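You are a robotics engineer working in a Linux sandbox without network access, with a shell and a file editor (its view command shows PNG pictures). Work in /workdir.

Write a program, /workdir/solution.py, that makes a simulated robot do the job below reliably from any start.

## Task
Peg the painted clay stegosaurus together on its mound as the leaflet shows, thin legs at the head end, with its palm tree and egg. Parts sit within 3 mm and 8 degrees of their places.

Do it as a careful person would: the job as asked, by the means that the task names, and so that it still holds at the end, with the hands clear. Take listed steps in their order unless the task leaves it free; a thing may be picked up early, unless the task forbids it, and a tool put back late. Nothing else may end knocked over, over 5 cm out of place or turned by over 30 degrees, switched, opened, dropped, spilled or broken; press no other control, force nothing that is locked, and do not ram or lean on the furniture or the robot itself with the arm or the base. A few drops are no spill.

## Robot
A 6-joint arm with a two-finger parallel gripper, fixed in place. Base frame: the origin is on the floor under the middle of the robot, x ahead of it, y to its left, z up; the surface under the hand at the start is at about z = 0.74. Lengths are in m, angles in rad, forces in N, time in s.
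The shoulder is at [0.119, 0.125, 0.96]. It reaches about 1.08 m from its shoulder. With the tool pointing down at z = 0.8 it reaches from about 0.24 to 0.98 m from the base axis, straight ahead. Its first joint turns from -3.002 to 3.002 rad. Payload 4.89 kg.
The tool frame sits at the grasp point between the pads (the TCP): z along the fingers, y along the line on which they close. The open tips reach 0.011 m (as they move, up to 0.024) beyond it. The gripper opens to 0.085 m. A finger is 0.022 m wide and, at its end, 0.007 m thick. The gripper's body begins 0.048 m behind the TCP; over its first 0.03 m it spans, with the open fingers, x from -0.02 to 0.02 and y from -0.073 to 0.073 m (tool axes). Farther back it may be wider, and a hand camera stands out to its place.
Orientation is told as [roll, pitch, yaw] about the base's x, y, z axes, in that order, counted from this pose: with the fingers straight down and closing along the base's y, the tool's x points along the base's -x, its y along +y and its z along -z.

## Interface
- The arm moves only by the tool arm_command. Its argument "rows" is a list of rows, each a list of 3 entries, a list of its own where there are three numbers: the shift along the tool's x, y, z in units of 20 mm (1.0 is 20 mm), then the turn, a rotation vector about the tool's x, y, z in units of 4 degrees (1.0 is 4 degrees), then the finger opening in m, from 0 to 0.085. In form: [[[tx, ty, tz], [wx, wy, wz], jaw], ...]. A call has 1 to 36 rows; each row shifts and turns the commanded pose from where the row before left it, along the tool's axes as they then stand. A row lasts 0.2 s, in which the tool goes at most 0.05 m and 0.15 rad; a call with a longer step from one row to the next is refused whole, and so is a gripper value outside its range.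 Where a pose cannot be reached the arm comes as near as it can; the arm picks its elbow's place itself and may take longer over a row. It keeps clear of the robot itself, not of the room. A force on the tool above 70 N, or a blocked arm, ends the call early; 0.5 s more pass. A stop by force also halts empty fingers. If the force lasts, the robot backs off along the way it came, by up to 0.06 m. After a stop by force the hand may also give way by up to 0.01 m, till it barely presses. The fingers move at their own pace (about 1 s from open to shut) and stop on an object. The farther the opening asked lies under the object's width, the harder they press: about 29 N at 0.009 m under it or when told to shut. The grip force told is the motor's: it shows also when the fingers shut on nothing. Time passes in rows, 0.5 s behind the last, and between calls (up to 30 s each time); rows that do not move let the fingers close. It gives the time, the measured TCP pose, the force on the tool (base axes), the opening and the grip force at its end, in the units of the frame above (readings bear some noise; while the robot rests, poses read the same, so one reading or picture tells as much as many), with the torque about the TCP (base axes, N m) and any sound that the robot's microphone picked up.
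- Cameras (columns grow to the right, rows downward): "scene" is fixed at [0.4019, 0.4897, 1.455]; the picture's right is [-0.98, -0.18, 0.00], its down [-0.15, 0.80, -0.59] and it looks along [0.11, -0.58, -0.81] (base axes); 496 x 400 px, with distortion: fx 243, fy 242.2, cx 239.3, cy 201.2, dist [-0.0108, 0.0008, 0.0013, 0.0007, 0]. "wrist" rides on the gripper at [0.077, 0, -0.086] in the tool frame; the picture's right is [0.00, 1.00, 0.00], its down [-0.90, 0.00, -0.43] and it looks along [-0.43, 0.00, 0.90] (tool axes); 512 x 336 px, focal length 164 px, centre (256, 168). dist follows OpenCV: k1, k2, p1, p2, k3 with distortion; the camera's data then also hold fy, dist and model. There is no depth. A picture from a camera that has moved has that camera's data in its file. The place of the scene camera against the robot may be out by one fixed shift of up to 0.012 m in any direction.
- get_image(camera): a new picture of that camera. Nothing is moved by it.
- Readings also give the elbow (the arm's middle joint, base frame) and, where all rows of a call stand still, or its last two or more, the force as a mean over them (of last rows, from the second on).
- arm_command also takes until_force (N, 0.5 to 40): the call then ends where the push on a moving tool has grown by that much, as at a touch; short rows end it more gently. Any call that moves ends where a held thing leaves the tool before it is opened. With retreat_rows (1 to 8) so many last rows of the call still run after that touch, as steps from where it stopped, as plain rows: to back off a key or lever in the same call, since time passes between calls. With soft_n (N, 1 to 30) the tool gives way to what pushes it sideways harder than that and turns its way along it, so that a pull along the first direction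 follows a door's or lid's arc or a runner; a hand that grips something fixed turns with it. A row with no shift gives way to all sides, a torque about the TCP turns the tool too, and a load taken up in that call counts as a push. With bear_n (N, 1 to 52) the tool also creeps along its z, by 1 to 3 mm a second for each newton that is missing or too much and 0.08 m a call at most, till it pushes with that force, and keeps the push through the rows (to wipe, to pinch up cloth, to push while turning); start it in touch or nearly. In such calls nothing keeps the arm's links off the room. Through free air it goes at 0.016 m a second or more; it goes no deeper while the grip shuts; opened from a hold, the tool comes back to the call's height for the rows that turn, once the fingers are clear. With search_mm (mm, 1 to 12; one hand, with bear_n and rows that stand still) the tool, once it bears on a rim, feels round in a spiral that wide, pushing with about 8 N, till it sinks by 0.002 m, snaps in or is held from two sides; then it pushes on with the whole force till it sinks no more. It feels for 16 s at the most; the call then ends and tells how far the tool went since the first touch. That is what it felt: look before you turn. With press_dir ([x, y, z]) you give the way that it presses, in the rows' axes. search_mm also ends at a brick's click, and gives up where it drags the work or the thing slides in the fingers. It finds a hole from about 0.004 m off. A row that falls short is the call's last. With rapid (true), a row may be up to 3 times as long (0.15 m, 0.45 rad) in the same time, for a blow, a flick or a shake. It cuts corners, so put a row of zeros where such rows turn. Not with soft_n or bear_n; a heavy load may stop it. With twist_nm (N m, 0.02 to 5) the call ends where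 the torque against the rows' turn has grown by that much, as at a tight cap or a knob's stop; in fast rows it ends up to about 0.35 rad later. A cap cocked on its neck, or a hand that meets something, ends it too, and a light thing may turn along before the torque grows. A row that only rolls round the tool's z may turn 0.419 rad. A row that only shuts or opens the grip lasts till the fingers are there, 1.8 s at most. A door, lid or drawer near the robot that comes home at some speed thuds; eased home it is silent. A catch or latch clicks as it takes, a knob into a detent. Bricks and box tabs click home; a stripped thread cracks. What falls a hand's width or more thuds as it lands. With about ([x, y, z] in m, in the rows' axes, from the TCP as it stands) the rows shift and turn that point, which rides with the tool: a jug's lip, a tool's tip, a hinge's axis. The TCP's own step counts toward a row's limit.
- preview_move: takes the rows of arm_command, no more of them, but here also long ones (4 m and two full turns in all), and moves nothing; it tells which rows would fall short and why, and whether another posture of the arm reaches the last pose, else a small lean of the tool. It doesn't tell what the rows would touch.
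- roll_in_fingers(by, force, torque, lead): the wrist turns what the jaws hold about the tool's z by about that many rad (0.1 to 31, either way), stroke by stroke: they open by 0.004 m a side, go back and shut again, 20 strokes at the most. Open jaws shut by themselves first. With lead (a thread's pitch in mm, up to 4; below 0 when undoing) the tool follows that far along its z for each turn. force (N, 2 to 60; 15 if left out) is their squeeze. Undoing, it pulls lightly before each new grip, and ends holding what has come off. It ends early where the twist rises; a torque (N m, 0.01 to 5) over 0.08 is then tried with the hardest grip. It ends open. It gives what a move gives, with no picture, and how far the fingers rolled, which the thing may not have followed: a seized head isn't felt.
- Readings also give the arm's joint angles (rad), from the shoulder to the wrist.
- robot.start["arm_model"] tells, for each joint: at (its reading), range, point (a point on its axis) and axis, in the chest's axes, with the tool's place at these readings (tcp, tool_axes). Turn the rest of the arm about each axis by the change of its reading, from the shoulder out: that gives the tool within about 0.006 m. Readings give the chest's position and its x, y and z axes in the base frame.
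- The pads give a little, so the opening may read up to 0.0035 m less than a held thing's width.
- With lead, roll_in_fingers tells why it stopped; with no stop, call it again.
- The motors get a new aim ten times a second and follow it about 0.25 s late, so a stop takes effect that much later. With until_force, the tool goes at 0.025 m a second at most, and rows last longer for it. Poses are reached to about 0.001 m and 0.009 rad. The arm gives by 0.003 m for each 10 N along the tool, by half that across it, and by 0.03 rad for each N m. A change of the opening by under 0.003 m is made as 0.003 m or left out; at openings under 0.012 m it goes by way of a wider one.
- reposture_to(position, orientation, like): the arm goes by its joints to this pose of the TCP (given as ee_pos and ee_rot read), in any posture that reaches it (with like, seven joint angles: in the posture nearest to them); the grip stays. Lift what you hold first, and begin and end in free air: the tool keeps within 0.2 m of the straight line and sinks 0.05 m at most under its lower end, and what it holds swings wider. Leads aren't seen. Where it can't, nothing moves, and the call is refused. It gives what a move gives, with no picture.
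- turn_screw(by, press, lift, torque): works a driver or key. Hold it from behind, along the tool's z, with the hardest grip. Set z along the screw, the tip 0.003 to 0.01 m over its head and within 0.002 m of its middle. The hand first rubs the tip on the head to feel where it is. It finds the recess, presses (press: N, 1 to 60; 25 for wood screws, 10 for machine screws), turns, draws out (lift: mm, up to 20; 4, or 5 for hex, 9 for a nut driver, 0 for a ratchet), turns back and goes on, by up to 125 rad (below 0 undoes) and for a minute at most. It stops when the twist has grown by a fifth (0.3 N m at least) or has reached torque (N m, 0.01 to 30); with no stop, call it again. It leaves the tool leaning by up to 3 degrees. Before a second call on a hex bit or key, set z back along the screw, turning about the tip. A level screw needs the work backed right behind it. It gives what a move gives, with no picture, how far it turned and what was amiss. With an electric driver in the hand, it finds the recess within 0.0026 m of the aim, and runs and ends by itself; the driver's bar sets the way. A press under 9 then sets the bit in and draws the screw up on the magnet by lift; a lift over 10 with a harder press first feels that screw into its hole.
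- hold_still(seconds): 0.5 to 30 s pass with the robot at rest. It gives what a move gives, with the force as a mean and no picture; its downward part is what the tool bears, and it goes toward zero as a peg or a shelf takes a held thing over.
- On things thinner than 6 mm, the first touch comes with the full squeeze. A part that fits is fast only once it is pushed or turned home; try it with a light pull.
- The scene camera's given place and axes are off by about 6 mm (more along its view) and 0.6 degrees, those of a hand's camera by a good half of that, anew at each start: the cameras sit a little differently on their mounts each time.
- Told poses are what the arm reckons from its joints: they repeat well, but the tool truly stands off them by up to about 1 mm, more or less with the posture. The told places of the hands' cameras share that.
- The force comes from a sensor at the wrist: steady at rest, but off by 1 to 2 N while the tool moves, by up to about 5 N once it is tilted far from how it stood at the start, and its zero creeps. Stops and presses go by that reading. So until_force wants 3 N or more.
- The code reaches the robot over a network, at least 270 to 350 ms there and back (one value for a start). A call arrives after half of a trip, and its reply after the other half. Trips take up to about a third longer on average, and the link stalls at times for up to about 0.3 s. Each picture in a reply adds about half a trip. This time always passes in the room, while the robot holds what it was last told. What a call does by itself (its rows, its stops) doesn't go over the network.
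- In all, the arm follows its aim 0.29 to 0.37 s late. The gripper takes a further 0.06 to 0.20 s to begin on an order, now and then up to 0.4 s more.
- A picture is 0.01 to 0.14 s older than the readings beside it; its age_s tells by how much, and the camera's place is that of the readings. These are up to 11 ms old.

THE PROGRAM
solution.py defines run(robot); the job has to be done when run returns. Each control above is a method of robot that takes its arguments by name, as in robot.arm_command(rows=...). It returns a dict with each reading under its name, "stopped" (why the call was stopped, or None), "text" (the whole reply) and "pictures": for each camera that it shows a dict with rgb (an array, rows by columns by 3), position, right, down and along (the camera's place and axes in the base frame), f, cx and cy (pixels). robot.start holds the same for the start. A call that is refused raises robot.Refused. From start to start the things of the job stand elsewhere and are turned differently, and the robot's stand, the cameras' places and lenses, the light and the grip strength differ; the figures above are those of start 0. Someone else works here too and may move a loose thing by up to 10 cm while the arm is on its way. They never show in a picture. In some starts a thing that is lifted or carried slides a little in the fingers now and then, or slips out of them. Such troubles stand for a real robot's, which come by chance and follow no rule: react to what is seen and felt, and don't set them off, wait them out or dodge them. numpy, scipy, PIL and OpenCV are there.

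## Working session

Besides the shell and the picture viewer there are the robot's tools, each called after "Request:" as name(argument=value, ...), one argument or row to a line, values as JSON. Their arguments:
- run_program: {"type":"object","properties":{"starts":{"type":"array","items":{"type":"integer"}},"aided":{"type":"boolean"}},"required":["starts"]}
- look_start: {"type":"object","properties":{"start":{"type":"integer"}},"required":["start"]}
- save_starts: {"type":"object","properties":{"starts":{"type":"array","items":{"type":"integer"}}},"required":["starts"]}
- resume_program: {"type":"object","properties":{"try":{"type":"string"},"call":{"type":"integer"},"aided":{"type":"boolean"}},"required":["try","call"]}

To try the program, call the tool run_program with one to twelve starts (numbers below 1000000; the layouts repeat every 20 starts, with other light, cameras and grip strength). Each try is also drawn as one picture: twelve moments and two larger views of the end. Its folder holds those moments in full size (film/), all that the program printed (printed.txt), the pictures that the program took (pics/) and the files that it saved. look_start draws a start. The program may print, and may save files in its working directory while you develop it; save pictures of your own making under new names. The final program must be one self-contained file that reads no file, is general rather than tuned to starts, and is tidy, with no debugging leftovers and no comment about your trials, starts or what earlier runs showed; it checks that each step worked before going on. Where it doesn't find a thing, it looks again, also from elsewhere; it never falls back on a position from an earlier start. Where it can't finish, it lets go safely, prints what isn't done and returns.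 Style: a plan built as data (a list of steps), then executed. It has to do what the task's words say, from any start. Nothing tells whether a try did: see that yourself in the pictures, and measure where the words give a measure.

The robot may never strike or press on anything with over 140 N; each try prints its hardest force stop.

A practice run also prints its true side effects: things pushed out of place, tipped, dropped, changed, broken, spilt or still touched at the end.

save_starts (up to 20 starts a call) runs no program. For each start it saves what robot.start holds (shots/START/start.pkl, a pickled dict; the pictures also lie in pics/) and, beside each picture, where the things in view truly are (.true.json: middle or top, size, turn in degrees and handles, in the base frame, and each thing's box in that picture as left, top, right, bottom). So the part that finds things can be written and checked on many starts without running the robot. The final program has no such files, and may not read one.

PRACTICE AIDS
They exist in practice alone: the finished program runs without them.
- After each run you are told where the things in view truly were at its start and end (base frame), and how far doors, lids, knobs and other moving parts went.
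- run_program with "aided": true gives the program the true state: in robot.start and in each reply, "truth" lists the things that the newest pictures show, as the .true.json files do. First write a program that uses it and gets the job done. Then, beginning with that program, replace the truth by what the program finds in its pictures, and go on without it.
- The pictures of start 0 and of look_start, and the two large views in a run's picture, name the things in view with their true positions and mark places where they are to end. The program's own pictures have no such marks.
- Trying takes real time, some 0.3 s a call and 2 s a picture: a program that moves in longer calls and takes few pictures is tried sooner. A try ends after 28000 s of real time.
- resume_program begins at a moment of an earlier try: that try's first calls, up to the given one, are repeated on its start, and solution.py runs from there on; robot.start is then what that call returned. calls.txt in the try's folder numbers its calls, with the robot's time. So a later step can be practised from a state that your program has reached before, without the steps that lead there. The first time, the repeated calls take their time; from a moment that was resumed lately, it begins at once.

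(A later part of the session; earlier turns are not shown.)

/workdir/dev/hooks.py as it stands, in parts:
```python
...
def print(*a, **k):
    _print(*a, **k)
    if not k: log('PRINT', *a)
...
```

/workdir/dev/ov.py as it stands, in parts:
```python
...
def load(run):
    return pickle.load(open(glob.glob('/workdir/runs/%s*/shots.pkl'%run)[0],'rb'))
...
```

Request:
run_program(
  starts=[42,43,44,45,46,47,48,49,50,51,52,53],
  aided=true,
)

```text
start 42: the program ran to its end; ended at 622 s after 303 calls; force stops 0; side effects: none; picture: runs/023_start42/film.png
truly, at the start (base frame, m): thin green leg middle [0.578, 0.225, 0.782], turned -90.0 degrees; thin green leg middle [0.578, 0.125, 0.782], turned -90.0 degrees; thick green leg middle [0.578, 0.075, 0.782], turned -90.0 degrees; thick green leg middle [0.578, 0.175, 0.782], turned -90.0 degrees; green dinosaur body middle [0.773, 0.365, 0.78], turned -90.0 degrees; green dinosaur head middle [0.588, 0.378, 0.765], turned -90.0 degrees; green dinosaur tail middle [0.678, 0.363, 0.764], turned -90.0 degrees; yellow back plate middle [0.583, -0.065, 0.771], turned -90.0 degrees; orange back plate middle [0.583, -0.185, 0.774], turned -90.0 degrees; red back plate middle [0.643, -0.065, 0.778], turned -90.0 degrees; orange back plate middle [0.583, -0.125, 0.774], turned -90.0 degrees; yellow back plate middle [0.643, -0.125, 0.771], turned -90.0 degrees; cream tail spike middle [0.643, -0.185, 0.774], turned -90.0 degrees; cream tail spike middle [0.578, -0.005, 0.774], turned -90.0 degrees; brown palm trunk middle [0.728, -0.065, 0.814], turned -90.0 degrees; green palm crown middle [0.793, -0.13, 0.765], turned -90.0 degrees
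truly, at the end (base frame, m): thin green leg middle [0.723, 0.15, 0.788], turned -90.0 degrees; thick green leg middle [0.723, 0.09, 0.788], turned -89.0 degrees; green dinosaur body middle [0.739, 0.121, 0.834], turned -90.0 degrees; green dinosaur head middle [0.739, 0.217, 0.821], turned -90.0 degrees; green dinosaur tail middle [0.739, 0.011, 0.82], turned -90.0 degrees; yellow back plate middle [0.739, 0.174, 0.86], turned -90.0 degrees; orange back plate middle [0.739, 0.095, 0.869], turned -90.0 degrees; red back plate middle [0.739, 0.122, 0.875], turned -90.0 degrees; orange back plate middle [0.739, 0.149, 0.869], turned -90.0 degrees; yellow back plate middle [0.739, 0.069, 0.86], turned -90.0 degrees; cream tail spike middle [0.739, -0.029, 0.831], turned -90.0 degrees; cream tail spike middle [0.739, 0.0, 0.832], turned -91.0 degrees; brown palm trunk middle [0.781, 0.038, 0.82], turned -90.0 degrees; green palm crown middle [0.781, 0.038, 0.885], turned -91.0 degrees; blue clay egg middle [0.702, 0.195, 0.778], turned -90.0 degrees; brown clay mound middle [0.738, 0.12, 0.762], turned -90.0 degrees
The stegosaurus is complete.

start 43: the program ran to its end; ended at 664 s after 337 calls; force stops 0; side effects: none; picture: runs/023_start43/film.png
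truly, at the start (base frame, m): thin green leg middle [0.578, 0.225, 0.782], turned -90.0 degrees; thin green leg middle [0.578, 0.125, 0.782], turned -90.0 degrees; thick green leg middle [0.578, 0.075, 0.782], turned -90.0 degrees; thick green leg middle [0.578, 0.175, 0.782], turned -90.0 degrees; green dinosaur body middle [0.773, 0.365, 0.78], turned -90.0 degrees; green dinosaur head middle [0.588, 0.378, 0.765], turned -90.0 degrees; green dinosaur tail middle [0.678, 0.363, 0.764], turned -90.0 degrees; yellow back plate middle [0.583, -0.065, 0.771], turned -90.0 degrees; orange back plate middle [0.583, -0.185, 0.774], turned -90.0 degrees; red back plate middle [0.643, -0.065, 0.778], turned -90.0 degrees; orange back plate middle [0.583, -0.125, 0.774], turned -90.0 degrees; yellow back plate middle [0.643, -0.125, 0.771], turned -90.0 degrees; cream tail spike middle [0.578, -0.005, 0.774], turned -90.0 degrees; brown palm trunk middle [0.728, -0.065, 0.814], turned -90.0 degrees; green palm crown middle [0.793, -0.13, 0.765], turned -90.0 degrees; blue clay egg middle [0.728, -0.185, 0.772], turned -90.0 degrees
truly, at the end (base frame, m): thin green leg middle [0.723, 0.15, 0.788], turned -90.0 degrees; thick green leg middle [0.723, 0.09, 0.788], turned -90.0 degrees; green dinosaur body middle [0.739, 0.12, 0.834], turned -90.0 degrees; green dinosaur head middle [0.739, 0.215, 0.821], turned -90.0 degrees; green dinosaur tail middle [0.738, 0.009, 0.819], turned -90.0 degrees; yellow back plate middle [0.739, 0.172, 0.86], turned -89.0 degrees; orange back plate middle [0.739, 0.093, 0.869], turned -90.0 degrees; red back plate middle [0.738, 0.12, 0.875], turned -90.0 degrees; orange back plate middle [0.738, 0.147, 0.869], turned -90.0 degrees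; yellow back plate middle [0.739, 0.068, 0.86], turned -88.0 degrees; cream tail spike middle [0.738, -0.03, 0.831], turned -90.0 degrees; cream tail spike middle [0.739, -0.002, 0.832], turned -90.0 degrees; brown palm trunk middle [0.781, 0.038, 0.82], turned -90.0 degrees; green palm crown middle [0.782, 0.038, 0.885], turned -90.0 degrees; blue clay egg middle [0.702, 0.195, 0.778], turned -90.0 degrees; brown clay mound middle [0.738, 0.12, 0.762], turned -90.0 degrees
The stegosaurus is complete.

start 44: the program ran to its end; ended at 654 s after 323 calls; force stops 0; side effects: none; picture: runs/023_start44/film.png
truly, at the start (base frame, m): thin green leg middle [0.578, 0.225, 0.782], turned -90.0 degrees; thin green leg middle [0.578, 0.125, 0.782], turned -90.0 degrees; thick green leg middle [0.578, 0.075, 0.782], turned -90.0 degrees; thick green leg middle [0.578, 0.175, 0.782], turned -90.0 degrees; green dinosaur body middle [0.773, 0.365, 0.78], turned -90.0 degrees; green dinosaur head middle [0.588, 0.378, 0.765], turned -90.0 degrees; green dinosaur tail middle [0.678, 0.363, 0.764], turned -90.0 degrees; yellow back plate middle [0.583, -0.065, 0.771], turned -90.0 degrees; orange back plate middle [0.583, -0.185, 0.774], turned -90.0 degrees; red back plate middle [0.643, -0.065, 0.778], turned -90.0 degrees; orange back plate middle [0.583, -0.125, 0.774], turned -90.0 degrees; yellow back plate middle [0.643, -0.125, 0.771], turned -90.0 degrees; cream tail spike middle [0.643, -0.185, 0.774], turned -90.0 degrees; brown palm trunk middle [0.728, -0.065, 0.814], turned -90.0 degrees; green palm crown middle [0.793, -0.13, 0.765], turned -90.0 degrees; blue clay egg middle [0.728, -0.185, 0.772], turned -90.0 degrees
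truly, at the end (base frame, m): thin green leg middle [0.723, 0.15, 0.788], turned -90.0 degrees; thick green leg middle [0.722, 0.09, 0.788], turned -90.0 degrees; green dinosaur body middle [0.738, 0.121, 0.834], turned -90.0 degrees; green dinosaur head middle [0.738, 0.217, 0.821], turned -90.0 degrees; green dinosaur tail middle [0.739, 0.011, 0.819], turned -90.0 degrees; yellow back plate middle [0.738, 0.173, 0.86], turned -90.0 degrees; orange back plate middle [0.739, 0.094, 0.869], turned -89.0 degrees; red back plate middle [0.739, 0.121, 0.875], turned -91.0 degrees; orange back plate middle [0.738, 0.148, 0.869], turned -89.0 degrees; yellow back plate middle [0.739, 0.069, 0.86], turned -89.0 degrees; cream tail spike middle [0.74, -0.027, 0.831], turned -90.0 degrees; cream tail spike middle [0.739, -0.001, 0.832], turned -89.0 degrees; brown palm trunk middle [0.781, 0.038, 0.82], turned -90.0 degrees; green palm crown middle [0.781, 0.038, 0.885], turned -90.0 degrees; blue clay egg middle [0.702, 0.195, 0.778], turned -90.0 degrees; brown clay mound middle [0.738, 0.12, 0.762], turned -90.0 degrees
palm crown: the palm crown was not where it had been seen
The stegosaurus is complete.

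start 45: the program ran to its end; ended at 653 s after 319 calls; force stops 0; side effects: none; picture: runs/023_start45/film.png
truly, at the start (base frame, m): thin green leg middle [0.578, 0.225, 0.782], turned -90.0 degrees; thin green leg middle [0.578, 0.125, 0.782], turned -90.0 degrees; thick green leg middle [0.578, 0.075, 0.782], turned -90.0 degrees; thick green leg middle [0.578, 0.175, 0.782], turned -90.0 degrees; green dinosaur body middle [0.773, 0.365, 0.78], turned -90.0 degrees; green dinosaur head middle [0.588, 0.378, 0.765], turned -90.0 degrees; green dinosaur tail middle [0.678, 0.363, 0.764], turned -90.0 degrees; yellow back plate middle [0.583, -0.065, 0.771], turned -90.0 degrees; orange back plate middle [0.583, -0.185, 0.774], turned -90.0 degrees; red back plate middle [0.643, -0.065, 0.778], turned -90.0 degrees; orange back plate middle [0.583, -0.125, 0.774], turned -90.0 degrees; yellow back plate middle [0.643, -0.125, 0.771], turned -90.0 degrees; brown palm trunk middle [0.728, -0.065, 0.814], turned -90.0 degrees; green palm crown middle [0.793, -0.13, 0.765], turned -90.0 degrees; blue clay egg middle [0.728, -0.185, 0.772], turned -90.0 degrees; figure parts board middle [0.688, 0.12, 0.753], turned -90.0 degrees
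truly, at the end (base frame, m): thin green leg middle [0.722, 0.151, 0.788], turned -90.0 degrees; thick green leg middle [0.723, 0.091, 0.788], turned -90.0 degrees; green dinosaur body middle [0.738, 0.121, 0.834], turned -90.0 degrees; green dinosaur head middle [0.738, 0.217, 0.821], turned -90.0 degrees; green dinosaur tail middle [0.737, 0.011, 0.819], turned -91.0 degrees; yellow back plate middle [0.738, 0.173, 0.86], turned -90.0 degrees; orange back plate middle [0.738, 0.094, 0.869], turned -89.0 degrees; red back plate middle [0.738, 0.121, 0.875], turned -90.0 degrees; orange back plate middle [0.738, 0.148, 0.869], turned -91.0 degrees; yellow back plate middle [0.738, 0.069, 0.86], turned -89.0 degrees; cream tail spike middle [0.737, -0.029, 0.831], turned -91.0 degrees; cream tail spike middle [0.737, 0.0, 0.832], turned -90.0 degrees; brown palm trunk middle [0.781, 0.039, 0.82], turned -83.0 degrees; green palm crown middle [0.782, 0.039, 0.885], turned -90.0 degrees; blue clay egg middle [0.702, 0.195, 0.778], turned -90.0 degrees; brown clay mound middle [0.738, 0.12, 0.762], turned -90.0 degrees
The stegosaurus is complete.

start 46: the program ran to its end; ended at 662 s after 325 calls; force stops 0; side effects: none; picture: runs/023_start46/film.png
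truly, at the start (base frame, m): thin green leg middle [0.578, 0.225, 0.782], turned -90.0 degrees; thin green leg middle [0.578, 0.125, 0.782], turned -90.0 degrees; thick green leg middle [0.578, 0.075, 0.782], turned -90.0 degrees; thick green leg middle [0.578, 0.175, 0.782], turned -90.0 degrees; green dinosaur body middle [0.773, 0.365, 0.78], turned -90.0 degrees; green dinosaur head middle [0.588, 0.378, 0.765], turned -90.0 degrees; green dinosaur tail middle [0.678, 0.363, 0.764], turned -90.0 degrees; orange back plate middle [0.583, -0.185, 0.774], turned -90.0 degrees; red back plate middle [0.643, -0.065, 0.778], turned -90.0 degrees; orange back plate middle [0.583, -0.125, 0.774], turned -90.0 degrees; yellow back plate middle [0.643, -0.125, 0.771], turned -90.0 degrees; cream tail spike middle [0.643, -0.185, 0.774], turned -90.0 degrees; brown palm trunk middle [0.728, -0.065, 0.814], turned -90.0 degrees; green palm crown middle [0.793, -0.13, 0.765], turned -90.0 degrees; blue clay egg middle [0.728, -0.185, 0.772], turned -90.0 degrees; figure parts board middle [0.688, 0.12, 0.753], turned -90.0 degrees
truly, at the end (base frame, m): thin green leg middle [0.722, 0.15, 0.788], turned -90.0 degrees; thick green leg middle [0.722, 0.09, 0.788], turned -90.0 degrees; green dinosaur body middle [0.738, 0.12, 0.834], turned -89.0 degrees; green dinosaur head middle [0.737, 0.215, 0.821], turned -89.0 degrees; green dinosaur tail middle [0.739, 0.01, 0.82], turned -89.0 degrees; yellow back plate middle [0.737, 0.172, 0.86], turned -87.0 degrees; orange back plate middle [0.738, 0.093, 0.869], turned -89.0 degrees; red back plate middle [0.737, 0.12, 0.875], turned -89.0 degrees; orange back plate middle [0.737, 0.147, 0.869], turned -90.0 degrees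; yellow back plate middle [0.738, 0.068, 0.86], turned -87.0 degrees; cream tail spike middle [0.739, -0.03, 0.831], turned -90.0 degrees; cream tail spike middle [0.739, -0.002, 0.832], turned -90.0 degrees; brown palm trunk middle [0.781, 0.038, 0.82], turned -89.0 degrees; green palm crown middle [0.781, 0.038, 0.885], turned -90.0 degrees; blue clay egg middle [0.702, 0.195, 0.778], turned -90.0 degrees; brown clay mound middle [0.738, 0.12, 0.762], turned -90.0 degrees
The stegosaurus is complete.

start 47: the program ran to its end; ended at 697 s after 335 calls; force stops 0; side effects: none; picture: runs/023_start47/film.png
truly, at the start (base frame, m): thin green leg middle [0.578, 0.225, 0.782], turned -90.0 degrees; thin green leg middle [0.578, 0.125, 0.782], turned -90.0 degrees; thick green leg middle [0.578, 0.075, 0.782], turned -90.0 degrees; thick green leg middle [0.578, 0.175, 0.782], turned -90.0 degrees; green dinosaur body middle [0.773, 0.365, 0.78], turned -90.0 degrees; green dinosaur head middle [0.588, 0.378, 0.765], turned -90.0 degrees; green dinosaur tail middle [0.678, 0.363, 0.764], turned -90.0 degrees; yellow back plate middle [0.583, -0.065, 0.771], turned -90.0 degrees; orange back plate middle [0.583, -0.185, 0.774], turned -90.0 degrees; red back plate middle [0.643, -0.065, 0.778], turned -90.0 degrees; orange back plate middle [0.583, -0.125, 0.774], turned -90.0 degrees; yellow back plate middle [0.643, -0.125, 0.771], turned -90.0 degrees; cream tail spike middle [0.643, -0.185, 0.774], turned -90.0 degrees; cream tail spike middle [0.578, -0.005, 0.774], turned -90.0 degrees; brown palm trunk middle [0.728, -0.065, 0.814], turned -90.0 degrees; green palm crown middle [0.793, -0.13, 0.765], turned -90.0 degrees
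truly, at the end (base frame, m): thin green leg middle [0.722, 0.151, 0.788], turned -90.0 degrees; thick green leg middle [0.722, 0.091, 0.788], turned -90.0 degrees; green dinosaur body middle [0.737, 0.121, 0.834], turned -90.0 degrees; green dinosaur head middle [0.738, 0.217, 0.821], turned -90.0 degrees; green dinosaur tail middle [0.735, 0.011, 0.819], turned -92.0 degrees; yellow back plate middle [0.737, 0.173, 0.86], turned -92.0 degrees; orange back plate middle [0.737, 0.094, 0.869], turned -91.0 degrees; red back plate middle [0.737, 0.121, 0.875], turned -91.0 degrees; orange back plate middle [0.737, 0.148, 0.869], turned -91.0 degrees; yellow back plate middle [0.736, 0.069, 0.86], turned -92.0 degrees; cream tail spike middle [0.733, -0.029, 0.831], turned -90.0 degrees; cream tail spike middle [0.734, -0.001, 0.832], turned -90.0 degrees; brown palm trunk middle [0.781, 0.038, 0.82], turned -90.0 degrees; green palm crown middle [0.78, 0.038, 0.885], turned -90.0 degrees; blue clay egg middle [0.702, 0.195, 0.778], turned -90.0 degrees; brown clay mound middle [0.738, 0.12, 0.762], turned -90.0 degrees
tail: the tail was not where it had been seen
The stegosaurus is complete.

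start 48: the program ran to its end; ended at 605 s after 303 calls; force stops 0; side effects: none; picture: runs/023_start48/film.png
truly, at the start (base frame, m): thin green leg middle [0.578, 0.225, 0.782], turned -90.0 degrees; thin green leg middle [0.578, 0.125, 0.782], turned -90.0 degrees; thick green leg middle [0.578, 0.075, 0.782], turned -90.0 degrees; thick green leg middle [0.578, 0.175, 0.782], turned -90.0 degrees; green dinosaur body middle [0.773, 0.365, 0.78], turned -90.0 degrees; green dinosaur head middle [0.588, 0.378, 0.765], turned -90.0 degrees; green dinosaur tail middle [0.678, 0.363, 0.764], turned -90.0 degrees; yellow back plate middle [0.583, -0.065, 0.771], turned -90.0 degrees; orange back plate middle [0.583, -0.185, 0.774], turned -90.0 degrees; red back plate middle [0.643, -0.065, 0.778], turned -90.0 degrees; orange back plate middle [0.583, -0.125, 0.774], turned -90.0 degrees; yellow back plate middle [0.643, -0.125, 0.771], turned -90.0 degrees; cream tail spike middle [0.643, -0.185, 0.774], turned -90.0 degrees; cream tail spike middle [0.578, -0.005, 0.774], turned -90.0 degrees; brown palm trunk middle [0.728, -0.065, 0.814], turned -90.0 degrees; green palm crown middle [0.793, -0.13, 0.765], turned -90.0 degrees
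truly, at the end (base frame, m): thin green leg middle [0.723, 0.15, 0.788], turned -90.0 degrees; thick green leg middle [0.723, 0.09, 0.788], turned -90.0 degrees; green dinosaur body middle [0.739, 0.12, 0.834], turned -90.0 degrees; green dinosaur head middle [0.739, 0.216, 0.821], turned -90.0 degrees; green dinosaur tail middle [0.739, 0.01, 0.819], turned -90.0 degrees; yellow back plate middle [0.739, 0.172, 0.86], turned -91.0 degrees; orange back plate middle [0.739, 0.093, 0.869], turned -89.0 degrees; red back plate middle [0.739, 0.12, 0.875], turned -90.0 degrees; orange back plate middle [0.739, 0.147, 0.869], turned -90.0 degrees; yellow back plate middle [0.739, 0.068, 0.86], turned -89.0 degrees; cream tail spike middle [0.74, -0.03, 0.831], turned -90.0 degrees; cream tail spike middle [0.739, -0.002, 0.832], turned -90.0 degrees; brown palm trunk middle [0.781, 0.038, 0.82], turned -90.0 degrees; green palm crown middle [0.78, 0.038, 0.885], turned -90.0 degrees; blue clay egg middle [0.702, 0.195, 0.778], turned -90.0 degrees; brown clay mound middle [0.738, 0.12, 0.762], turned -90.0 degrees
The stegosaurus is complete.

start 49: the program ran to its end; ended at 646 s after 304 calls; force stops 0; side effects: none; picture: runs/023_start49/film.png
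truly, at the start (base frame, m): thin green leg middle [0.578, 0.225, 0.782], turned -90.0 degrees; thin green leg middle [0.578, 0.125, 0.782], turned -90.0 degrees; thick green leg middle [0.578, 0.075, 0.782], turned -90.0 degrees; thick green leg middle [0.578, 0.175, 0.782], turned -90.0 degrees; green dinosaur body middle [0.773, 0.365, 0.78], turned -90.0 degrees; green dinosaur head middle [0.588, 0.378, 0.765], turned -90.0 degrees; green dinosaur tail middle [0.678, 0.363, 0.764], turned -90.0 degrees; yellow back plate middle [0.583, -0.065, 0.771], turned -90.0 degrees; orange back plate middle [0.583, -0.185, 0.774], turned -90.0 degrees; red back plate middle [0.643, -0.065, 0.778], turned -90.0 degrees; orange back plate middle [0.583, -0.125, 0.774], turned -90.0 degrees; yellow back plate middle [0.643, -0.125, 0.771], turned -90.0 degrees; cream tail spike middle [0.643, -0.185, 0.774], turned -90.0 degrees; cream tail spike middle [0.578, -0.005, 0.774], turned -90.0 degrees; brown palm trunk middle [0.728, -0.065, 0.814], turned -90.0 degrees; green palm crown middle [0.793, -0.13, 0.765], turned -90.0 degrees
truly, at the end (base frame, m): thin green leg middle [0.723, 0.15, 0.788], turned -90.0 degrees; thick green leg middle [0.723, 0.09, 0.788], turned -90.0 degrees; green dinosaur body middle [0.739, 0.121, 0.834], turned -90.0 degrees; green dinosaur head middle [0.738, 0.216, 0.821], turned -90.0 degrees; green dinosaur tail middle [0.739, 0.011, 0.819], turned -90.0 degrees; yellow back plate middle [0.738, 0.173, 0.86], turned -89.0 degrees; orange back plate middle [0.739, 0.094, 0.869], turned -88.0 degrees; red back plate middle [0.739, 0.121, 0.875], turned -88.0 degrees; orange back plate middle [0.739, 0.148, 0.869], turned -88.0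 degrees; yellow back plate middle [0.739, 0.069, 0.86], turned -92.0 degrees; cream tail spike middle [0.738, -0.029, 0.831], turned -90.0 degrees; cream tail spike middle [0.739, -0.001, 0.832], turned -89.0 degrees; brown palm trunk middle [0.781, 0.039, 0.82], turned -90.0 degrees; green palm crown middle [0.781, 0.039, 0.885], turned -90.0 degrees; blue clay egg middle [0.702, 0.195, 0.778], turned -90.0 degrees; brown clay mound middle [0.738, 0.12, 0.762], turned -90.0 degrees
The stegosaurus is complete.

start 50: the program ran to its end; ended at 748 s after 348 calls; force stops 0; side effects: none; picture: runs/023_start50/film.png
truly, at the start (base frame, m): thin green leg middle [0.578, 0.225, 0.782], turned -90.0 degrees; thin green leg middle [0.578, 0.125, 0.782], turned -90.0 degrees; thick green leg middle [0.578, 0.075, 0.782], turned -90.0 degrees; thick green leg middle [0.578, 0.175, 0.782], turned -90.0 degrees; green dinosaur body middle [0.773, 0.365, 0.78], turned -90.0 degrees; green dinosaur head middle [0.588, 0.378, 0.765], turned -90.0 degrees; green dinosaur tail middle [0.678, 0.363, 0.764], turned -90.0 degrees; yellow back plate middle [0.583, -0.065, 0.771], turned -90.0 degrees; orange back plate middle [0.583, -0.185, 0.774], turned -90.0 degrees; red back plate middle [0.643, -0.065, 0.778], turned -90.0 degrees; orange back plate middle [0.583, -0.125, 0.774], turned -90.0 degrees; yellow back plate middle [0.643, -0.125, 0.771], turned -90.0 degrees; brown palm trunk middle [0.728, -0.065, 0.814], turned -90.0 degrees; green palm crown middle [0.793, -0.13, 0.765], turned -90.0 degrees; blue clay egg middle [0.728, -0.185, 0.772], turned -90.0 degrees; figure parts board middle [0.688, 0.12, 0.753], turned -90.0 degrees
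truly, at the end (base frame, m): thin green leg middle [0.723, 0.15, 0.788], turned -90.0 degrees; thick green leg middle [0.723, 0.09, 0.788], turned -90.0 degrees; green dinosaur body middle [0.738, 0.12, 0.834], turned -91.0 degrees; green dinosaur head middle [0.74, 0.216, 0.821], turned -91.0 degrees; green dinosaur tail middle [0.736, 0.009, 0.819], turned -91.0 degrees; yellow back plate middle [0.739, 0.172, 0.86], turned -91.0 degrees; orange back plate middle [0.738, 0.093, 0.869], turned -91.0 degrees; red back plate middle [0.738, 0.12, 0.875], turned -91.0 degrees; orange back plate middle [0.739, 0.147, 0.869], turned -91.0 degrees; yellow back plate middle [0.737, 0.068, 0.86], turned -91.0 degrees; cream tail spike middle [0.734, -0.03, 0.831], turned -91.0 degrees; cream tail spike middle [0.735, -0.002, 0.832], turned -90.0 degrees; brown palm trunk middle [0.781, 0.038, 0.82], turned -90.0 degrees; green palm crown middle [0.781, 0.038, 0.885], turned -90.0 degrees; blue clay egg middle [0.702, 0.195, 0.778], turned -90.0 degrees; brown clay mound middle [0.738, 0.12, 0.762], turned -90.0 degrees
The stegosaurus is complete.

start 51: the program ran to its end; ended at 689 s after 324 calls; force stops 0; side effects: none; picture: runs/023_start51/film.png
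truly, at the start (base frame, m): thin green leg middle [0.578, 0.225, 0.782], turned -90.0 degrees; thin green leg middle [0.578, 0.125, 0.782], turned -90.0 degrees; thick green leg middle [0.578, 0.075, 0.782], turned -90.0 degrees; thick green leg middle [0.578, 0.175, 0.782], turned -90.0 degrees; green dinosaur body middle [0.773, 0.365, 0.78], turned -90.0 degrees; green dinosaur head middle [0.588, 0.378, 0.765], turned -90.0 degrees; green dinosaur tail middle [0.678, 0.363, 0.764], turned -90.0 degrees; yellow back plate middle [0.583, -0.065, 0.771], turned -90.0 degrees; orange back plate middle [0.583, -0.185, 0.774], turned -90.0 degrees; red back plate middle [0.643, -0.065, 0.778], turned -90.0 degrees; orange back plate middle [0.583, -0.125, 0.774], turned -90.0 degrees; yellow back plate middle [0.643, -0.125, 0.771], turned -90.0 degrees; cream tail spike middle [0.643, -0.185, 0.774], turned -90.0 degrees; cream tail spike middle [0.578, -0.005, 0.774], turned -90.0 degrees; brown palm trunk middle [0.728, -0.065, 0.814], turned -90.0 degrees; green palm crown middle [0.793, -0.13, 0.765], turned -90.0 degrees
truly, at the end (base frame, m): thin green leg middle [0.723, 0.151, 0.788], turned -89.0 degrees; thick green leg middle [0.723, 0.09, 0.788], turned -90.0 degrees; green dinosaur body middle [0.739, 0.12, 0.834], turned -90.0 degrees; green dinosaur head middle [0.74, 0.216, 0.821], turned -91.0 degrees; green dinosaur tail middle [0.738, 0.01, 0.819], turned -90.0 degrees; yellow back plate middle [0.739, 0.172, 0.86], turned -92.0 degrees; orange back plate middle [0.738, 0.094, 0.869], turned -91.0 degrees; red back plate middle [0.739, 0.12, 0.875], turned -90.0 degrees; orange back plate middle [0.739, 0.148, 0.869], turned -90.0 degrees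; yellow back plate middle [0.738, 0.068, 0.86], turned -93.0 degrees; cream tail spike middle [0.736, -0.03, 0.831], turned -90.0 degrees; cream tail spike middle [0.738, -0.002, 0.832], turned -90.0 degrees; brown palm trunk middle [0.781, 0.038, 0.82], turned -90.0 degrees; green palm crown middle [0.781, 0.039, 0.885], turned -90.0 degrees; blue clay egg middle [0.702, 0.195, 0.778], turned -90.0 degrees; brown clay mound middle [0.738, 0.12, 0.762], turned -90.0 degrees
head: the head was not where it had been seen
The stegosaurus is complete.

start 52: the program ran to its end; ended at 640 s after 316 calls; force stops 0; side effects: none; picture: runs/023_start52/film.png
truly, at the start (base frame, m): thin green leg middle [0.578, 0.225, 0.782], turned -90.0 degrees; thin green leg middle [0.578, 0.125, 0.782], turned -90.0 degrees; thick green leg middle [0.578, 0.075, 0.782], turned -90.0 degrees; thick green leg middle [0.578, 0.175, 0.782], turned -90.0 degrees; green dinosaur body middle [0.773, 0.365, 0.78], turned -90.0 degrees; green dinosaur head middle [0.588, 0.378, 0.765], turned -90.0 degrees; green dinosaur tail middle [0.678, 0.363, 0.764], turned -90.0 degrees; yellow back plate middle [0.583, -0.065, 0.771], turned -90.0 degrees; orange back plate middle [0.583, -0.185, 0.774], turned -90.0 degrees; red back plate middle [0.643, -0.065, 0.778], turned -90.0 degrees; orange back plate middle [0.583, -0.125, 0.774], turned -90.0 degrees; yellow back plate middle [0.643, -0.125, 0.771], turned -90.0 degrees; cream tail spike middle [0.643, -0.185, 0.774], turned -90.0 degrees; brown palm trunk middle [0.728, -0.065, 0.814], turned -90.0 degrees; green palm crown middle [0.793, -0.13, 0.765], turned -90.0 degrees; blue clay egg middle [0.728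, -0.185, 0.772], turned -90.0 degrees
truly, at the end (base frame, m): thin green leg middle [0.722, 0.15, 0.788], turned -90.0 degrees; thick green leg middle [0.722, 0.09, 0.788], turned -89.0 degrees; green dinosaur body middle [0.738, 0.12, 0.834], turned -90.0 degrees; green dinosaur head middle [0.738, 0.215, 0.821], turned -90.0 degrees; green dinosaur tail middle [0.737, 0.01, 0.82], turned -90.0 degrees; yellow back plate middle [0.738, 0.172, 0.86], turned -88.0 degrees; orange back plate middle [0.738, 0.093, 0.869], turned -88.0 degrees; red back plate middle [0.737, 0.12, 0.875], turned -90.0 degrees; orange back plate middle [0.738, 0.147, 0.869], turned -88.0 degrees; yellow back plate middle [0.738, 0.068, 0.86], turned -87.0 degrees; cream tail spike middle [0.737, -0.03, 0.831], turned -90.0 degrees; cream tail spike middle [0.737, -0.002, 0.832], turned -90.0 degrees; brown palm trunk middle [0.781, 0.038, 0.82], turned -90.0 degrees; green palm crown middle [0.782, 0.038, 0.885], turned -90.0 degrees; blue clay egg middle [0.702, 0.195, 0.778], turned -90.0 degrees; brown clay mound middle [0.738, 0.12, 0.762], turned -90.0 degrees
The stegosaurus is complete.

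start 53: the program ran to its end; ended at 656 s after 310 calls; force stops 0; side effects: none; picture: runs/023_start53/film.png
truly, at the start (base frame, m): thin green leg middle [0.578, 0.225, 0.782], turned -90.0 degrees; thin green leg middle [0.578, 0.125, 0.782], turned -90.0 degrees; thick green leg middle [0.578, 0.075, 0.782], turned -90.0 degrees; thick green leg middle [0.578, 0.175, 0.782], turned -90.0 degrees; green dinosaur body middle [0.773, 0.365, 0.78], turned -90.0 degrees; green dinosaur head middle [0.588, 0.378, 0.765], turned -90.0 degrees; green dinosaur tail middle [0.678, 0.363, 0.764], turned -90.0 degrees; yellow back plate middle [0.583, -0.065, 0.771], turned -90.0 degrees; orange back plate middle [0.583, -0.185, 0.774], turned -90.0 degrees; red back plate middle [0.643, -0.065, 0.778], turned -90.0 degrees; orange back plate middle [0.583, -0.125, 0.774], turned -90.0 degrees; yellow back plate middle [0.643, -0.125, 0.771], turned -90.0 degrees; cream tail spike middle [0.643, -0.185, 0.774], turned -90.0 degrees; cream tail spike middle [0.578, -0.005, 0.774], turned -90.0 degrees; brown palm trunk middle [0.728, -0.065, 0.814], turned -90.0 degrees; green palm crown middle [0.793, -0.13, 0.765], turned -90.0 degrees
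truly, at the end (base frame, m): thin green leg middle [0.722, 0.15, 0.788], turned -91.0 degrees; thick green leg middle [0.722, 0.09, 0.788], turned -90.0 degrees; green dinosaur body middle [0.737, 0.121, 0.834], turned -90.0 degrees; green dinosaur head middle [0.738, 0.217, 0.821], turned -91.0 degrees; green dinosaur tail middle [0.736, 0.011, 0.819], turned -91.0 degrees; yellow back plate middle [0.737, 0.173, 0.86], turned -92.0 degrees; orange back plate middle [0.737, 0.094, 0.869], turned -91.0 degrees; red back plate middle [0.737, 0.121, 0.875], turned -91.0 degrees; orange back plate middle [0.737, 0.148, 0.869], turned -91.0 degrees; yellow back plate middle [0.737, 0.069, 0.86], turned -92.0 degrees; cream tail spike middle [0.735, -0.029, 0.831], turned -90.0 degrees; cream tail spike middle [0.736, 0.0, 0.832], turned -90.0 degrees; brown palm trunk middle [0.781, 0.038, 0.82], turned -90.0 degrees; green palm crown middle [0.781, 0.038, 0.885], turned -90.0 degrees; blue clay egg middle [0.702, 0.195, 0.778], turned -90.0 degrees; brown clay mound middle [0.738, 0.12, 0.762], turned -90.0 degrees
The stegosaurus is complete.
```

View /workdir/runs/023_start47/film.png

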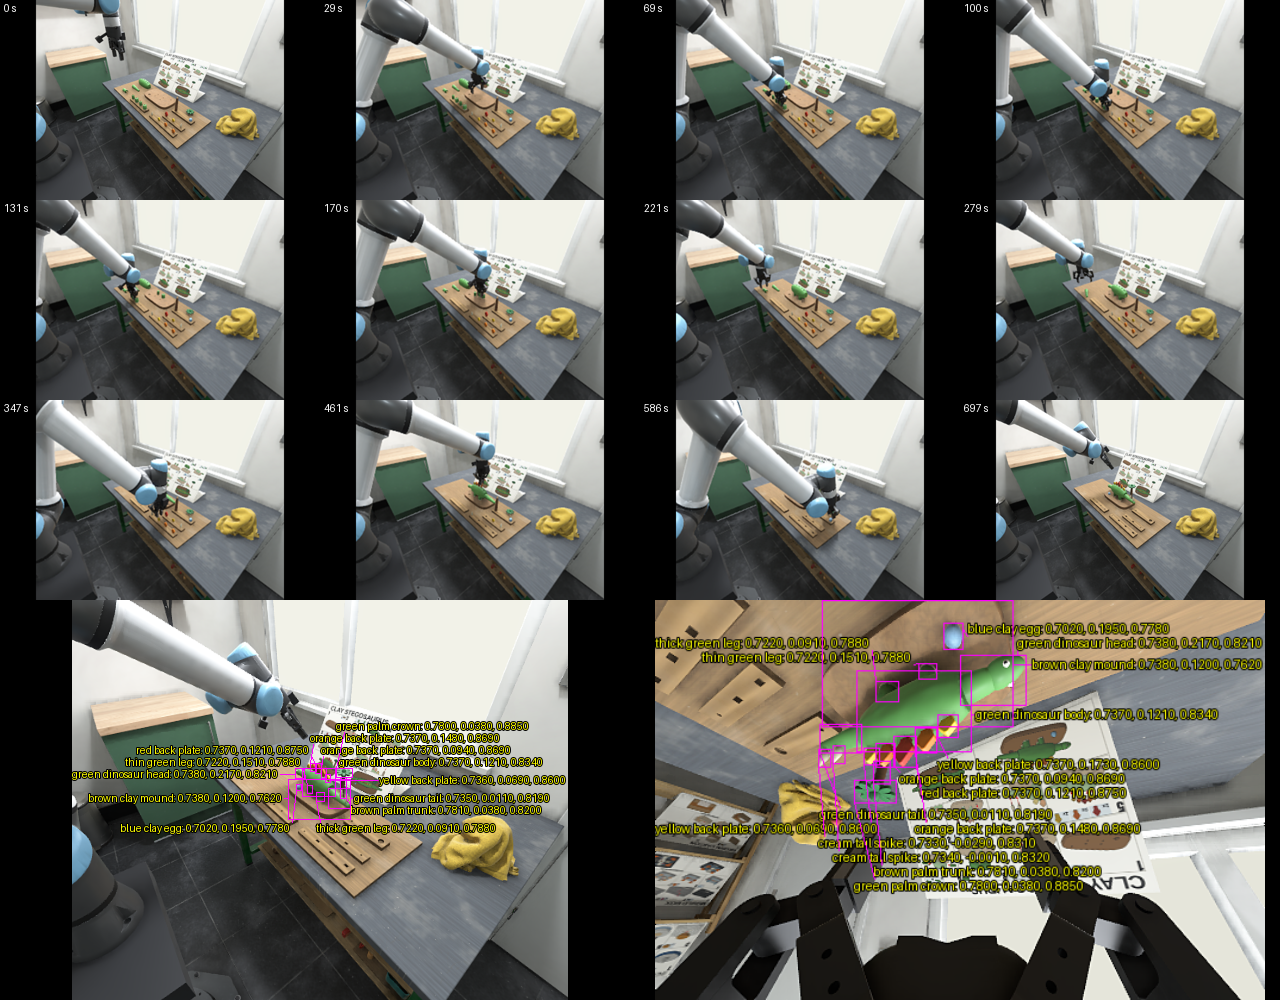

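```bash
cd /workdir; cat dev/fin.py; cd dev; python fin.py 023; cat lg.sh
```

```text
import pickle,glob,sys,numpy as np
# last known truth of placed things per run
for f in sorted(sum([glob.glob('/workdir/runs/%s*/shots.pkl'%a) for a in sys.argv[1:]],[])):
    S=pickle.load(open(f,'rb')); last=None
    for s in S:
        if s['truth'] and len([t for t in s['truth'] if 'spike' in t['name'] and t['centre'][2]>.81])>0 and s['step'] in('palm crown','palm trunk','egg'): last=s['truth']
    if not last: print(f); continue
    g=lambda k:sorted([t for t in last if k in t['name'] and t['centre'][2]>.8],key=lambda t:-t['centre'][1])
    fm=lambda t:'%d,%d,%d t%d'%(*[round(c*1e3) for c in t['centre']],t['tilt'])
    print(f.split('/')[-2][4:],'B',[fm(t)+' y%s'%t['yaw'] for t in g('body')],'T',[fm(t)+' y%s'%t['yaw'] for t in g('dinosaur tail')],'S',[fm(t) for t in g('spike')],'P',[t['tilt'] for t in g('plate')])
start42 B ['739,121,834 t0 y-90.0'] T ['739,11,820 t2 y-90.0'] S ['739,0,832 t4', '739,-29,831 t4'] P [0, 0, 0, 0, 0]
start43 B ['739,120,834 t0 y-90.0'] T ['738,9,819 t2 y-90.0'] S ['739,-2,832 t5', '738,-30,831 t4'] P [0, 0, 0, 0, 0]
start44 B ['738,121,834 t0 y-90.0'] T ['739,11,819 t2 y-90.0'] S ['739,-1,832 t3', '740,-27,831 t4'] P [0, 0, 0, 0, 0]
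start45 B ['738,121,834 t0 y-90.0'] T ['737,11,819 t2 y-91.0'] S ['737,0,832 t3', '737,-29,831 t7'] P [0, 0, 0, 0, 0]
start46 B ['738,120,834 t0 y-89.0'] T ['739,10,820 t2 y-89.0'] S ['739,-2,832 t5', '739,-30,831 t5'] P [0, 0, 0, 0, 0]
start47 B ['737,121,834 t0 y-90.0'] T ['735,11,819 t2 y-92.0'] S ['734,-1,832 t5', '733,-29,831 t4'] P [0, 0, 0, 0, 0]
start48 B ['739,120,834 t0 y-90.0'] T ['739,10,819 t2 y-90.0'] S ['739,-2,832 t3', '740,-30,831 t6'] P [0, 0, 0, 0, 0]
start49 B ['739,121,834 t0 y-90.0'] T ['739,11,819 t2 y-90.0'] S ['739,-1,832 t3', '738,-29,831 t5'] P [0, 0, 0, 0, 0]
start50 B ['738,120,834 t0 y-91.0'] T ['736,9,819 t2 y-91.0'] S ['735,-2,832 t4', '734,-30,831 t4'] P [0, 0, 0, 0, 0]
start51 B ['739,120,834 t0 y-90.0'] T ['738,10,819 t2 y-90.0'] S ['738,-2,832 t3', '736,-30,831 t6'] P [0, 0, 0, 0, 0]
start52 B ['738,120,834 t0 y-90.0'] T ['737,10,820 t2 y-90.0'] S ['737,-2,832 t4', '737,-30,831 t3'] P [0, 0, 0, 0, 0]
start53 B ['737,121,834 t0 y-90.0'] T ['736,11,819 t2 y-91.0'] S ['736,0,832 t3', '735,-29,831 t7'] P [0, 0, 0, 0, 0]
# lg.sh RUN_startS from to
grep -v -e "'find'" -e fitted /workdir/runs/$1*/log.txt | sed 's/  */ /g; s/stopped in row/row/; s/the force on the tool/force/' | awk "/===== $2/,/===== $3/" | cut -c1-${4:-190}
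```

```bash
cd /workdir && for s in 47 50; do echo "#### $s"; bash dev/lg.sh 023_start$s tail "front yellow" 220 | tail -28; done
```

```text
#### 47
 tip miss [-0.14 -0.57 0.35] steps [-0. 0. 0.] [0. 0. 0.]
 315.4 advance/feel [739.4 3.1 835.5] yaw -87 lean [-0.4 0.3] e [0.1 0.7 0.1] F [ 0.6 -0.2 -0.5] w 25.5 
 318.0 advance/feel [737.1 12.6 836.2] yaw -90 lean [-0.5 0.2] e [0.2 0.6 0.8] F [ 0.4 -0.4 -1.1] w 25.5 
 319.8 advance/feel [736.8 15.5 835.8] yaw -90 lean [-0.4 0.2] e [-0.1 -0. 0.4] F [ 0.4 -1.1 -0.2] w 25.5 
 321.1 advance/feel [736.9 17. 835.8] yaw -90 lean [-0.4 0.2] e [-0.1 -0. 0.4] F [-0.1 -1.9 -0.2] w 25.5 
 322.5 advance/feel [736.6 18. 835.8] yaw -90 lean [-0.4 0.2] e [-0.4 -0.5 0.4] F [ 0.2 -2.1 0. ] w 25.5 
 326.2 peg/back_out [741.5 -6.3 835.8] yaw -85 lean [-0.2 0.6] e [-0.2 0.6 0.5] F [ 0.2 -0.3 -0.2] w 25.5 
 326.2 look 46 TRUTH green dinosaur tail [0.742, -0.013, 0.821] yaw -84.0 tilt 1
 fit ['sight', 'measure_host'] body v [46] sup 0.87 n 324 err 0.36 d [ 0.08 -0.6 0.04] [ 0.2 0.3 -0.7] at [738.2 119.4 834.4] hd 89.3
 SIGHT tail true-believed [-0.8 0.1 -0.3] yaw -84.0 (95.6) tilt 1 (0.7) | as gripped [-0. -0.4 -0.2] | body true-believed [-1.2 1.6 -0.4] yaw -90.0 (89.3) tilt 0 (0.3) 
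 328.4 advance/feel [741.2 -3.5 836.7] yaw -85 lean [-0.5 0.3] e [0.1 0.4 0.6] F [ 0.6 -0.5 -0.3] w 25.5 
 tip miss [ 0.06 -0.43 -0.78] steps [ 0. 0. -1.] [0. 0. 0.]
 329.8 advance/feel [741. -2.2 835.5] yaw -85 lean [-0.5 0.3] e [-0.1 0.6 0.5] F [ 0.8 -0.8 0.2] w 25.5 
 tip miss [ 0.27 -0.63 0.42] steps [ 0. -0. 1.] [-1. -1. 0.]
 331.2 advance/feel [740.9 -2.2 837.3] yaw -85 lean [ 0.2 -0.4] e [-0.2 0.6 1.2] F [ 0.4 -0.2 -0.1] w 25.5 
 tip miss [ 0.17 0.65 -0.81] steps [-0. 0. -1.] [ 1. 1. -1.]
 333.6 advance/feel [738.8 5.2 835.4] yaw -88 lean [-0.2 0.1] e [0.1 0.3 0.3] F [ 0.5 -0.1 -0.3] w 25.5 
 336.3 advance/feel [736.6 14.9 835.5] yaw -91 lean [-0.4 -0.1] e [0.3 0.4 0.4] F [ 0.3 -0.7 0. ] w 25.5 
 338.0 advance/feel [736.2 17.7 835.8] yaw -91 lean [-0.4 -0.1] e [-0.2 -0.3 0.7] F [ 0.5 -0.5 0.5] w 25.5 
 339.4 advance/feel [735.9 19. 836. ] yaw -91 lean [-0.4 -0.2] e [-0.5 -0.5 0.9] F [ 0.3 -3.1 0.4] w 25.5 
 340.8 let_go/grip [736.8 19.8 835.9] yaw -91 lean [-0.4 -0.2] e [0.4 0.3 0.8] F [ 0.3 -0.8 0.1] w 34.5 
 342.9 peg/let_go [736.5 19.7 870.4] yaw -91 lean [-0.4 -0.2] e [-0.2 0.2 0.2] F [ 0. -0.6 1.1] w 34.5 
 342.9 look 47 TRUTH green dinosaur tail [0.736, 0.011, 0.82] yaw -90.0 tilt 2
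 fit ['stand_off', 'measure_host'] body v [47] sup 0.94 n 379 err 0.41 d [-0.33 0.31 0.05] [ 0.1 0. -0.3] at [737.8 120.3 834.4] hd 89.7
 fit ['stand_off', '<genexpr>'] tail v [47] sup 1.00 n 113 err 0.06 d [-0.41 0.49 -0.19] [ 0.2 0.4 -0.6] at [736.7 10.8 819.4] hd 89.1
 fit ['stand_off', '<genexpr>'] tail v [47] sup 1.00 n 113 err 0.06 d [-0.41 0.49 -0.2 ] [ 0.2 0.4 -0.6] at [736.7 10.8 819.4] hd 89.1
 OFF tail 1 -0.5
===== front yellow plate cpu 27.6
#### 50
 fit ['remeasure', 'measure'] tail v [36] sup 1.00 n 138 err 0.20 d [-0.16 -0.06 -0.07] [ 0. -0. 0.1] at [677.9 363.5 765.2] hd 89.7
 fit ['remeasure', 'measure'] tail v [5, 4, 3, 36] sup 1.00 n 459 err 0.14 d [-0.07 -0.03 -0.13] [ 0. -0. 0.1] at [678. 363.5 765.1] hd 89.7
 275.4 go_down/feel [678.8 370.2 776.4] yaw -90 lean [-0. -0.1] e [ 0.7 -0.1 -1.8] F [0.1 0.8 0.5] w 41.1 
 275.4 look 37 TRUTH green dinosaur tail [0.678, 0.363, 0.764] yaw -90.0 tilt 0
 fit ['remeasure', 'measure'] tail v [37] sup 1.00 n 161 err 0.28 d [-0.38 -0.18 -0.08] [0. 0. 0.2] at [677.7 363.4 765.1] hd 89.9
 fit ['remeasure', 'measure'] tail v [5, 4, 3, 36, 37] sup 1.00 n 620 err 0.21 d [-0.14 -0.09 -0.06] [ 0. -0. 0.1] at [677.9 363.5 765.1] hd 89.8
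 277.6 pick/close_on [678. 369.4 776.6] yaw -90 lean [-0. -0.1] e [ 1. -0.9 -1.6] F [0.3 0. 0.8] w 41.5 
 280.1 close_on/grip [678. 369.5 776.7] yaw -90 lean [-0. -0.1] e [ 1. -0.8 -1.5] F [ 0.2 -0.1 0.9] w 25.2 
 287.4 peg/travel [744.3 -4.6 832.3] yaw -84 lean [-0.2 -0.2] e [ 0.3 -1.1 -1.8] F [ 0.3 0.2 -0.2] w 25.2 
 287.4 look 38 TRUTH green dinosaur tail [0.745, -0.011, 0.82] yaw -84.0 tilt 0
 fit ['sight', 'measure_host'] body v [38] sup 0.73 n 126 err 0.67 d [0.69 0.84 0.06] [-0.2 0.1 -0.4] at [738.5 121.3 834.7] hd 89.6
 SIGHT tail true-believed [-0.3 -0.1 -0.7] yaw -84.0 (96.0) tilt 0 (0.2) | as gripped [ 0.1 -0.4 -0.7] | body true-believed [ 0.5 -0.3 -0.7] yaw -90.0 (89.6) tilt 0 (0.2) 
 289.5 advance/feel [742.4 -3.6 832.8] yaw -85 lean [-0.3 -0.7] e [-0. -1. -1.6] F [ 0. -0.1 0. ] w 25.2 
 tip miss [0.07 1.04 1.73] steps [0. 0. 2.] [-1. 0. 0.]
 291.0 advance/feel [742.5 -1. 835. ] yaw -85 lean [-0. -1.1] e [ 0.1 -0.6 -1.6] F [-0.5 0.2 -0.2] w 25.2 
 tip miss [-0.1 -0.37 -0.14] steps [-0. 0. -0.] [0. 0. 0.]
 293.4 advance/feel [740.3 6.2 834.6] yaw -87 lean [-0.1 -1.2] e [ 0.3 -1. -2. ] F [ 0. -0.2 -0.3] w 25.2 
 296.1 advance/feel [737.4 15.3 834.9] yaw -91 lean [-0.1 -1.3] e [-0.1 -1.5 -1.6] F [-0.1 -0.1 -1.3] w 25.2 
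 298.1 advance/feel [737.4 18.7 835.1] yaw -91 lean [-0.1 -1.3] e [-0.2 -1.6 -1.4] F [ 0. -0.7 0. ] w 25.2 
 299.6 advance/feel [737.6 19.7 835.3] yaw -91 lean [-0. -1.3] e [ 0. -2.1 -1.2] F [-0.1 -2.2 0.7] w 25.2 
 301.1 let_go/grip [737.8 20.8 835.1] yaw -91 lean [-0.1 -1.3] e [ 0.2 -1. -1.4] F [-0.4 -0.4 0.7] w 34.0 
 303.2 peg/let_go [738. 21.1 870.1] yaw -91 lean [-0. -1.3] e [ 0.3 -0.7 -2. ] F [ 0.5 0. -0.1] w 34.0 
 303.2 look 39 TRUTH green dinosaur tail [0.738, 0.01, 0.82] yaw -90.0 tilt 2
 fit ['stand_off', 'measure_host'] body v [39] sup 0.95 n 385 err 0.36 d [ 0.32 -0.05 -0.07] [ 0.2 -0.1 -0.1] at [738.1 120.4 834.6] hd 89.9
 fit ['stand_off', '<genexpr>'] tail v [39] sup 1.00 n 109 err 0.08 d [-0.38 -0.21 0.04] [-0.2 0.5 -0.8] at [737.5 10.2 819.8] hd 89.1
 fit ['stand_off', '<genexpr>'] tail v [39] sup 1.00 n 109 err 0.08 d [-0.38 -0.18 0.06] [-0.3 0.5 -0.8] at [737.5 10.2 819.8] hd 89.1
 OFF tail 1 0.3
===== front yellow plate cpu 19.2
```

```bash
cd /workdir && cat > dev/hist.py <<'E'
import pickle,glob,sys,numpy as np
# history of body/tail/trunk truth per step
for f in sorted(sum([glob.glob('/workdir/runs/%s*/shots.pkl'%a) for a in sys.argv[2:]],[])):
    S=pickle.load(open(f,'rb')); out=[]; last=None
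    for i,s in enumerate(S):
        for t in s['truth'] or []:
            if sys.argv[1] in t['name'] and t['centre'][2]>.8:
                v=(*[round(c*1e3) for c in t['centre']],int(t['yaw']))
                if v!=last: out.append('%s:%d,%d,%d y%d'%(''.join(w[:3] for w in s['step'].split()),*v)); last=v
    print(f.split('/')[-2][4:],' | '.join(out))
E
python dev/hist.py "dinosaur tail" 023; python dev/hist.py "dinosaur body" 023_start47 023_start50 023_start53;  python dev/hist.py trunk 023_start45
```

```text
start42 tai:746,-11,821 y-84 | tai:738,11,820 y-90 | froorapla:739,11,820 y-90
start43 tai:745,-11,818 y-83 | tai:743,-11,823 y-84 | tai:738,9,820 y-90 | outtaispi:738,11,820 y-90 | outtaispi:738,11,819 y-90 | outtaispi:738,9,819 y-90
start44 tai:745,-13,821 y-84 | tai:738,11,820 y-90 | inntaispi:738,11,819 y-90 | outtaispi:739,11,820 y-90 | palcro:739,11,819 y-90
start45 tai:743,-14,818 y-84 | tai:737,11,820 y-91 | hinyelpla:738,11,820 y-90 | outtaispi:737,11,820 y-91 | paltru:737,11,819 y-91
start46 tai:745,-11,821 y-84 | tai:737,9,820 y-90 | inntaispi:738,9,819 y-90 | inntaispi:739,10,820 y-89
start47 tai:745,-13,823 y-83 | tai:742,-13,821 y-84 | tai:736,11,820 y-90 | froyelpla:737,11,820 y-90 | redpla:736,11,820 y-90 | hinorapla:737,11,820 y-90 | hinyelpla:736,11,820 y-90 | inntaispi:735,11,820 y-91 | outtaispi:735,11,819 y-92
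start48 tai:746,-13,821 y-85 | tai:738,10,820 y-90 | hinyelpla:739,10,820 y-90 | paltru:739,10,819 y-90
start49 tai:745,-13,818 y-84 | tai:737,11,820 y-91 | froyelpla:738,11,820 y-90 | hinyelpla:739,11,820 y-90 | palcro:739,11,819 y-90
start50 tai:745,-11,820 y-84 | tai:738,10,820 y-90 | hinorapla:738,9,820 y-90 | outtaispi:737,10,820 y-91 | outtaispi:737,10,819 y-91 | outtaispi:736,10,819 y-91 | outtaispi:736,10,819 y-92 | outtaispi:736,9,819 y-91
start51 tai:748,-11,821 y-84 | tai:738,10,820 y-90 | inntaispi:738,10,819 y-90
start52 tai:745,-10,819 y-84 | tai:737,9,820 y-90 | froorapla:738,9,820 y-90 | redpla:737,9,820 y-90 | outtaispi:738,10,819 y-90 | outtaispi:737,10,820 y-90
start53 tai:745,-13,821 y-84 | tai:736,11,820 y-91 | froyelpla:736,11,820 y-90 | hinyelpla:737,11,820 y-90 | inntaispi:736,11,820 y-91 | egg:736,11,819 y-91
start47 bod:738,120,858 y-90 | bod:737,120,834 y-90 | hea:737,119,834 y-90 | tai:737,121,834 y-90
start50 bod:737,118,855 y-90 | bod:738,120,834 y-90 | hea:739,121,834 y-90 | tai:738,120,834 y-90 | hinorapla:738,119,834 y-90 | outtaispi:738,120,834 y-91
start53 bod:738,119,857 y-90 | bod:738,120,834 y-90 | hea:737,119,834 y-90 | tai:737,121,834 y-90
start45 :728,-65,814 y-90 | paltru:782,38,848 y-85 | paltru:781,39,820 y-83
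```

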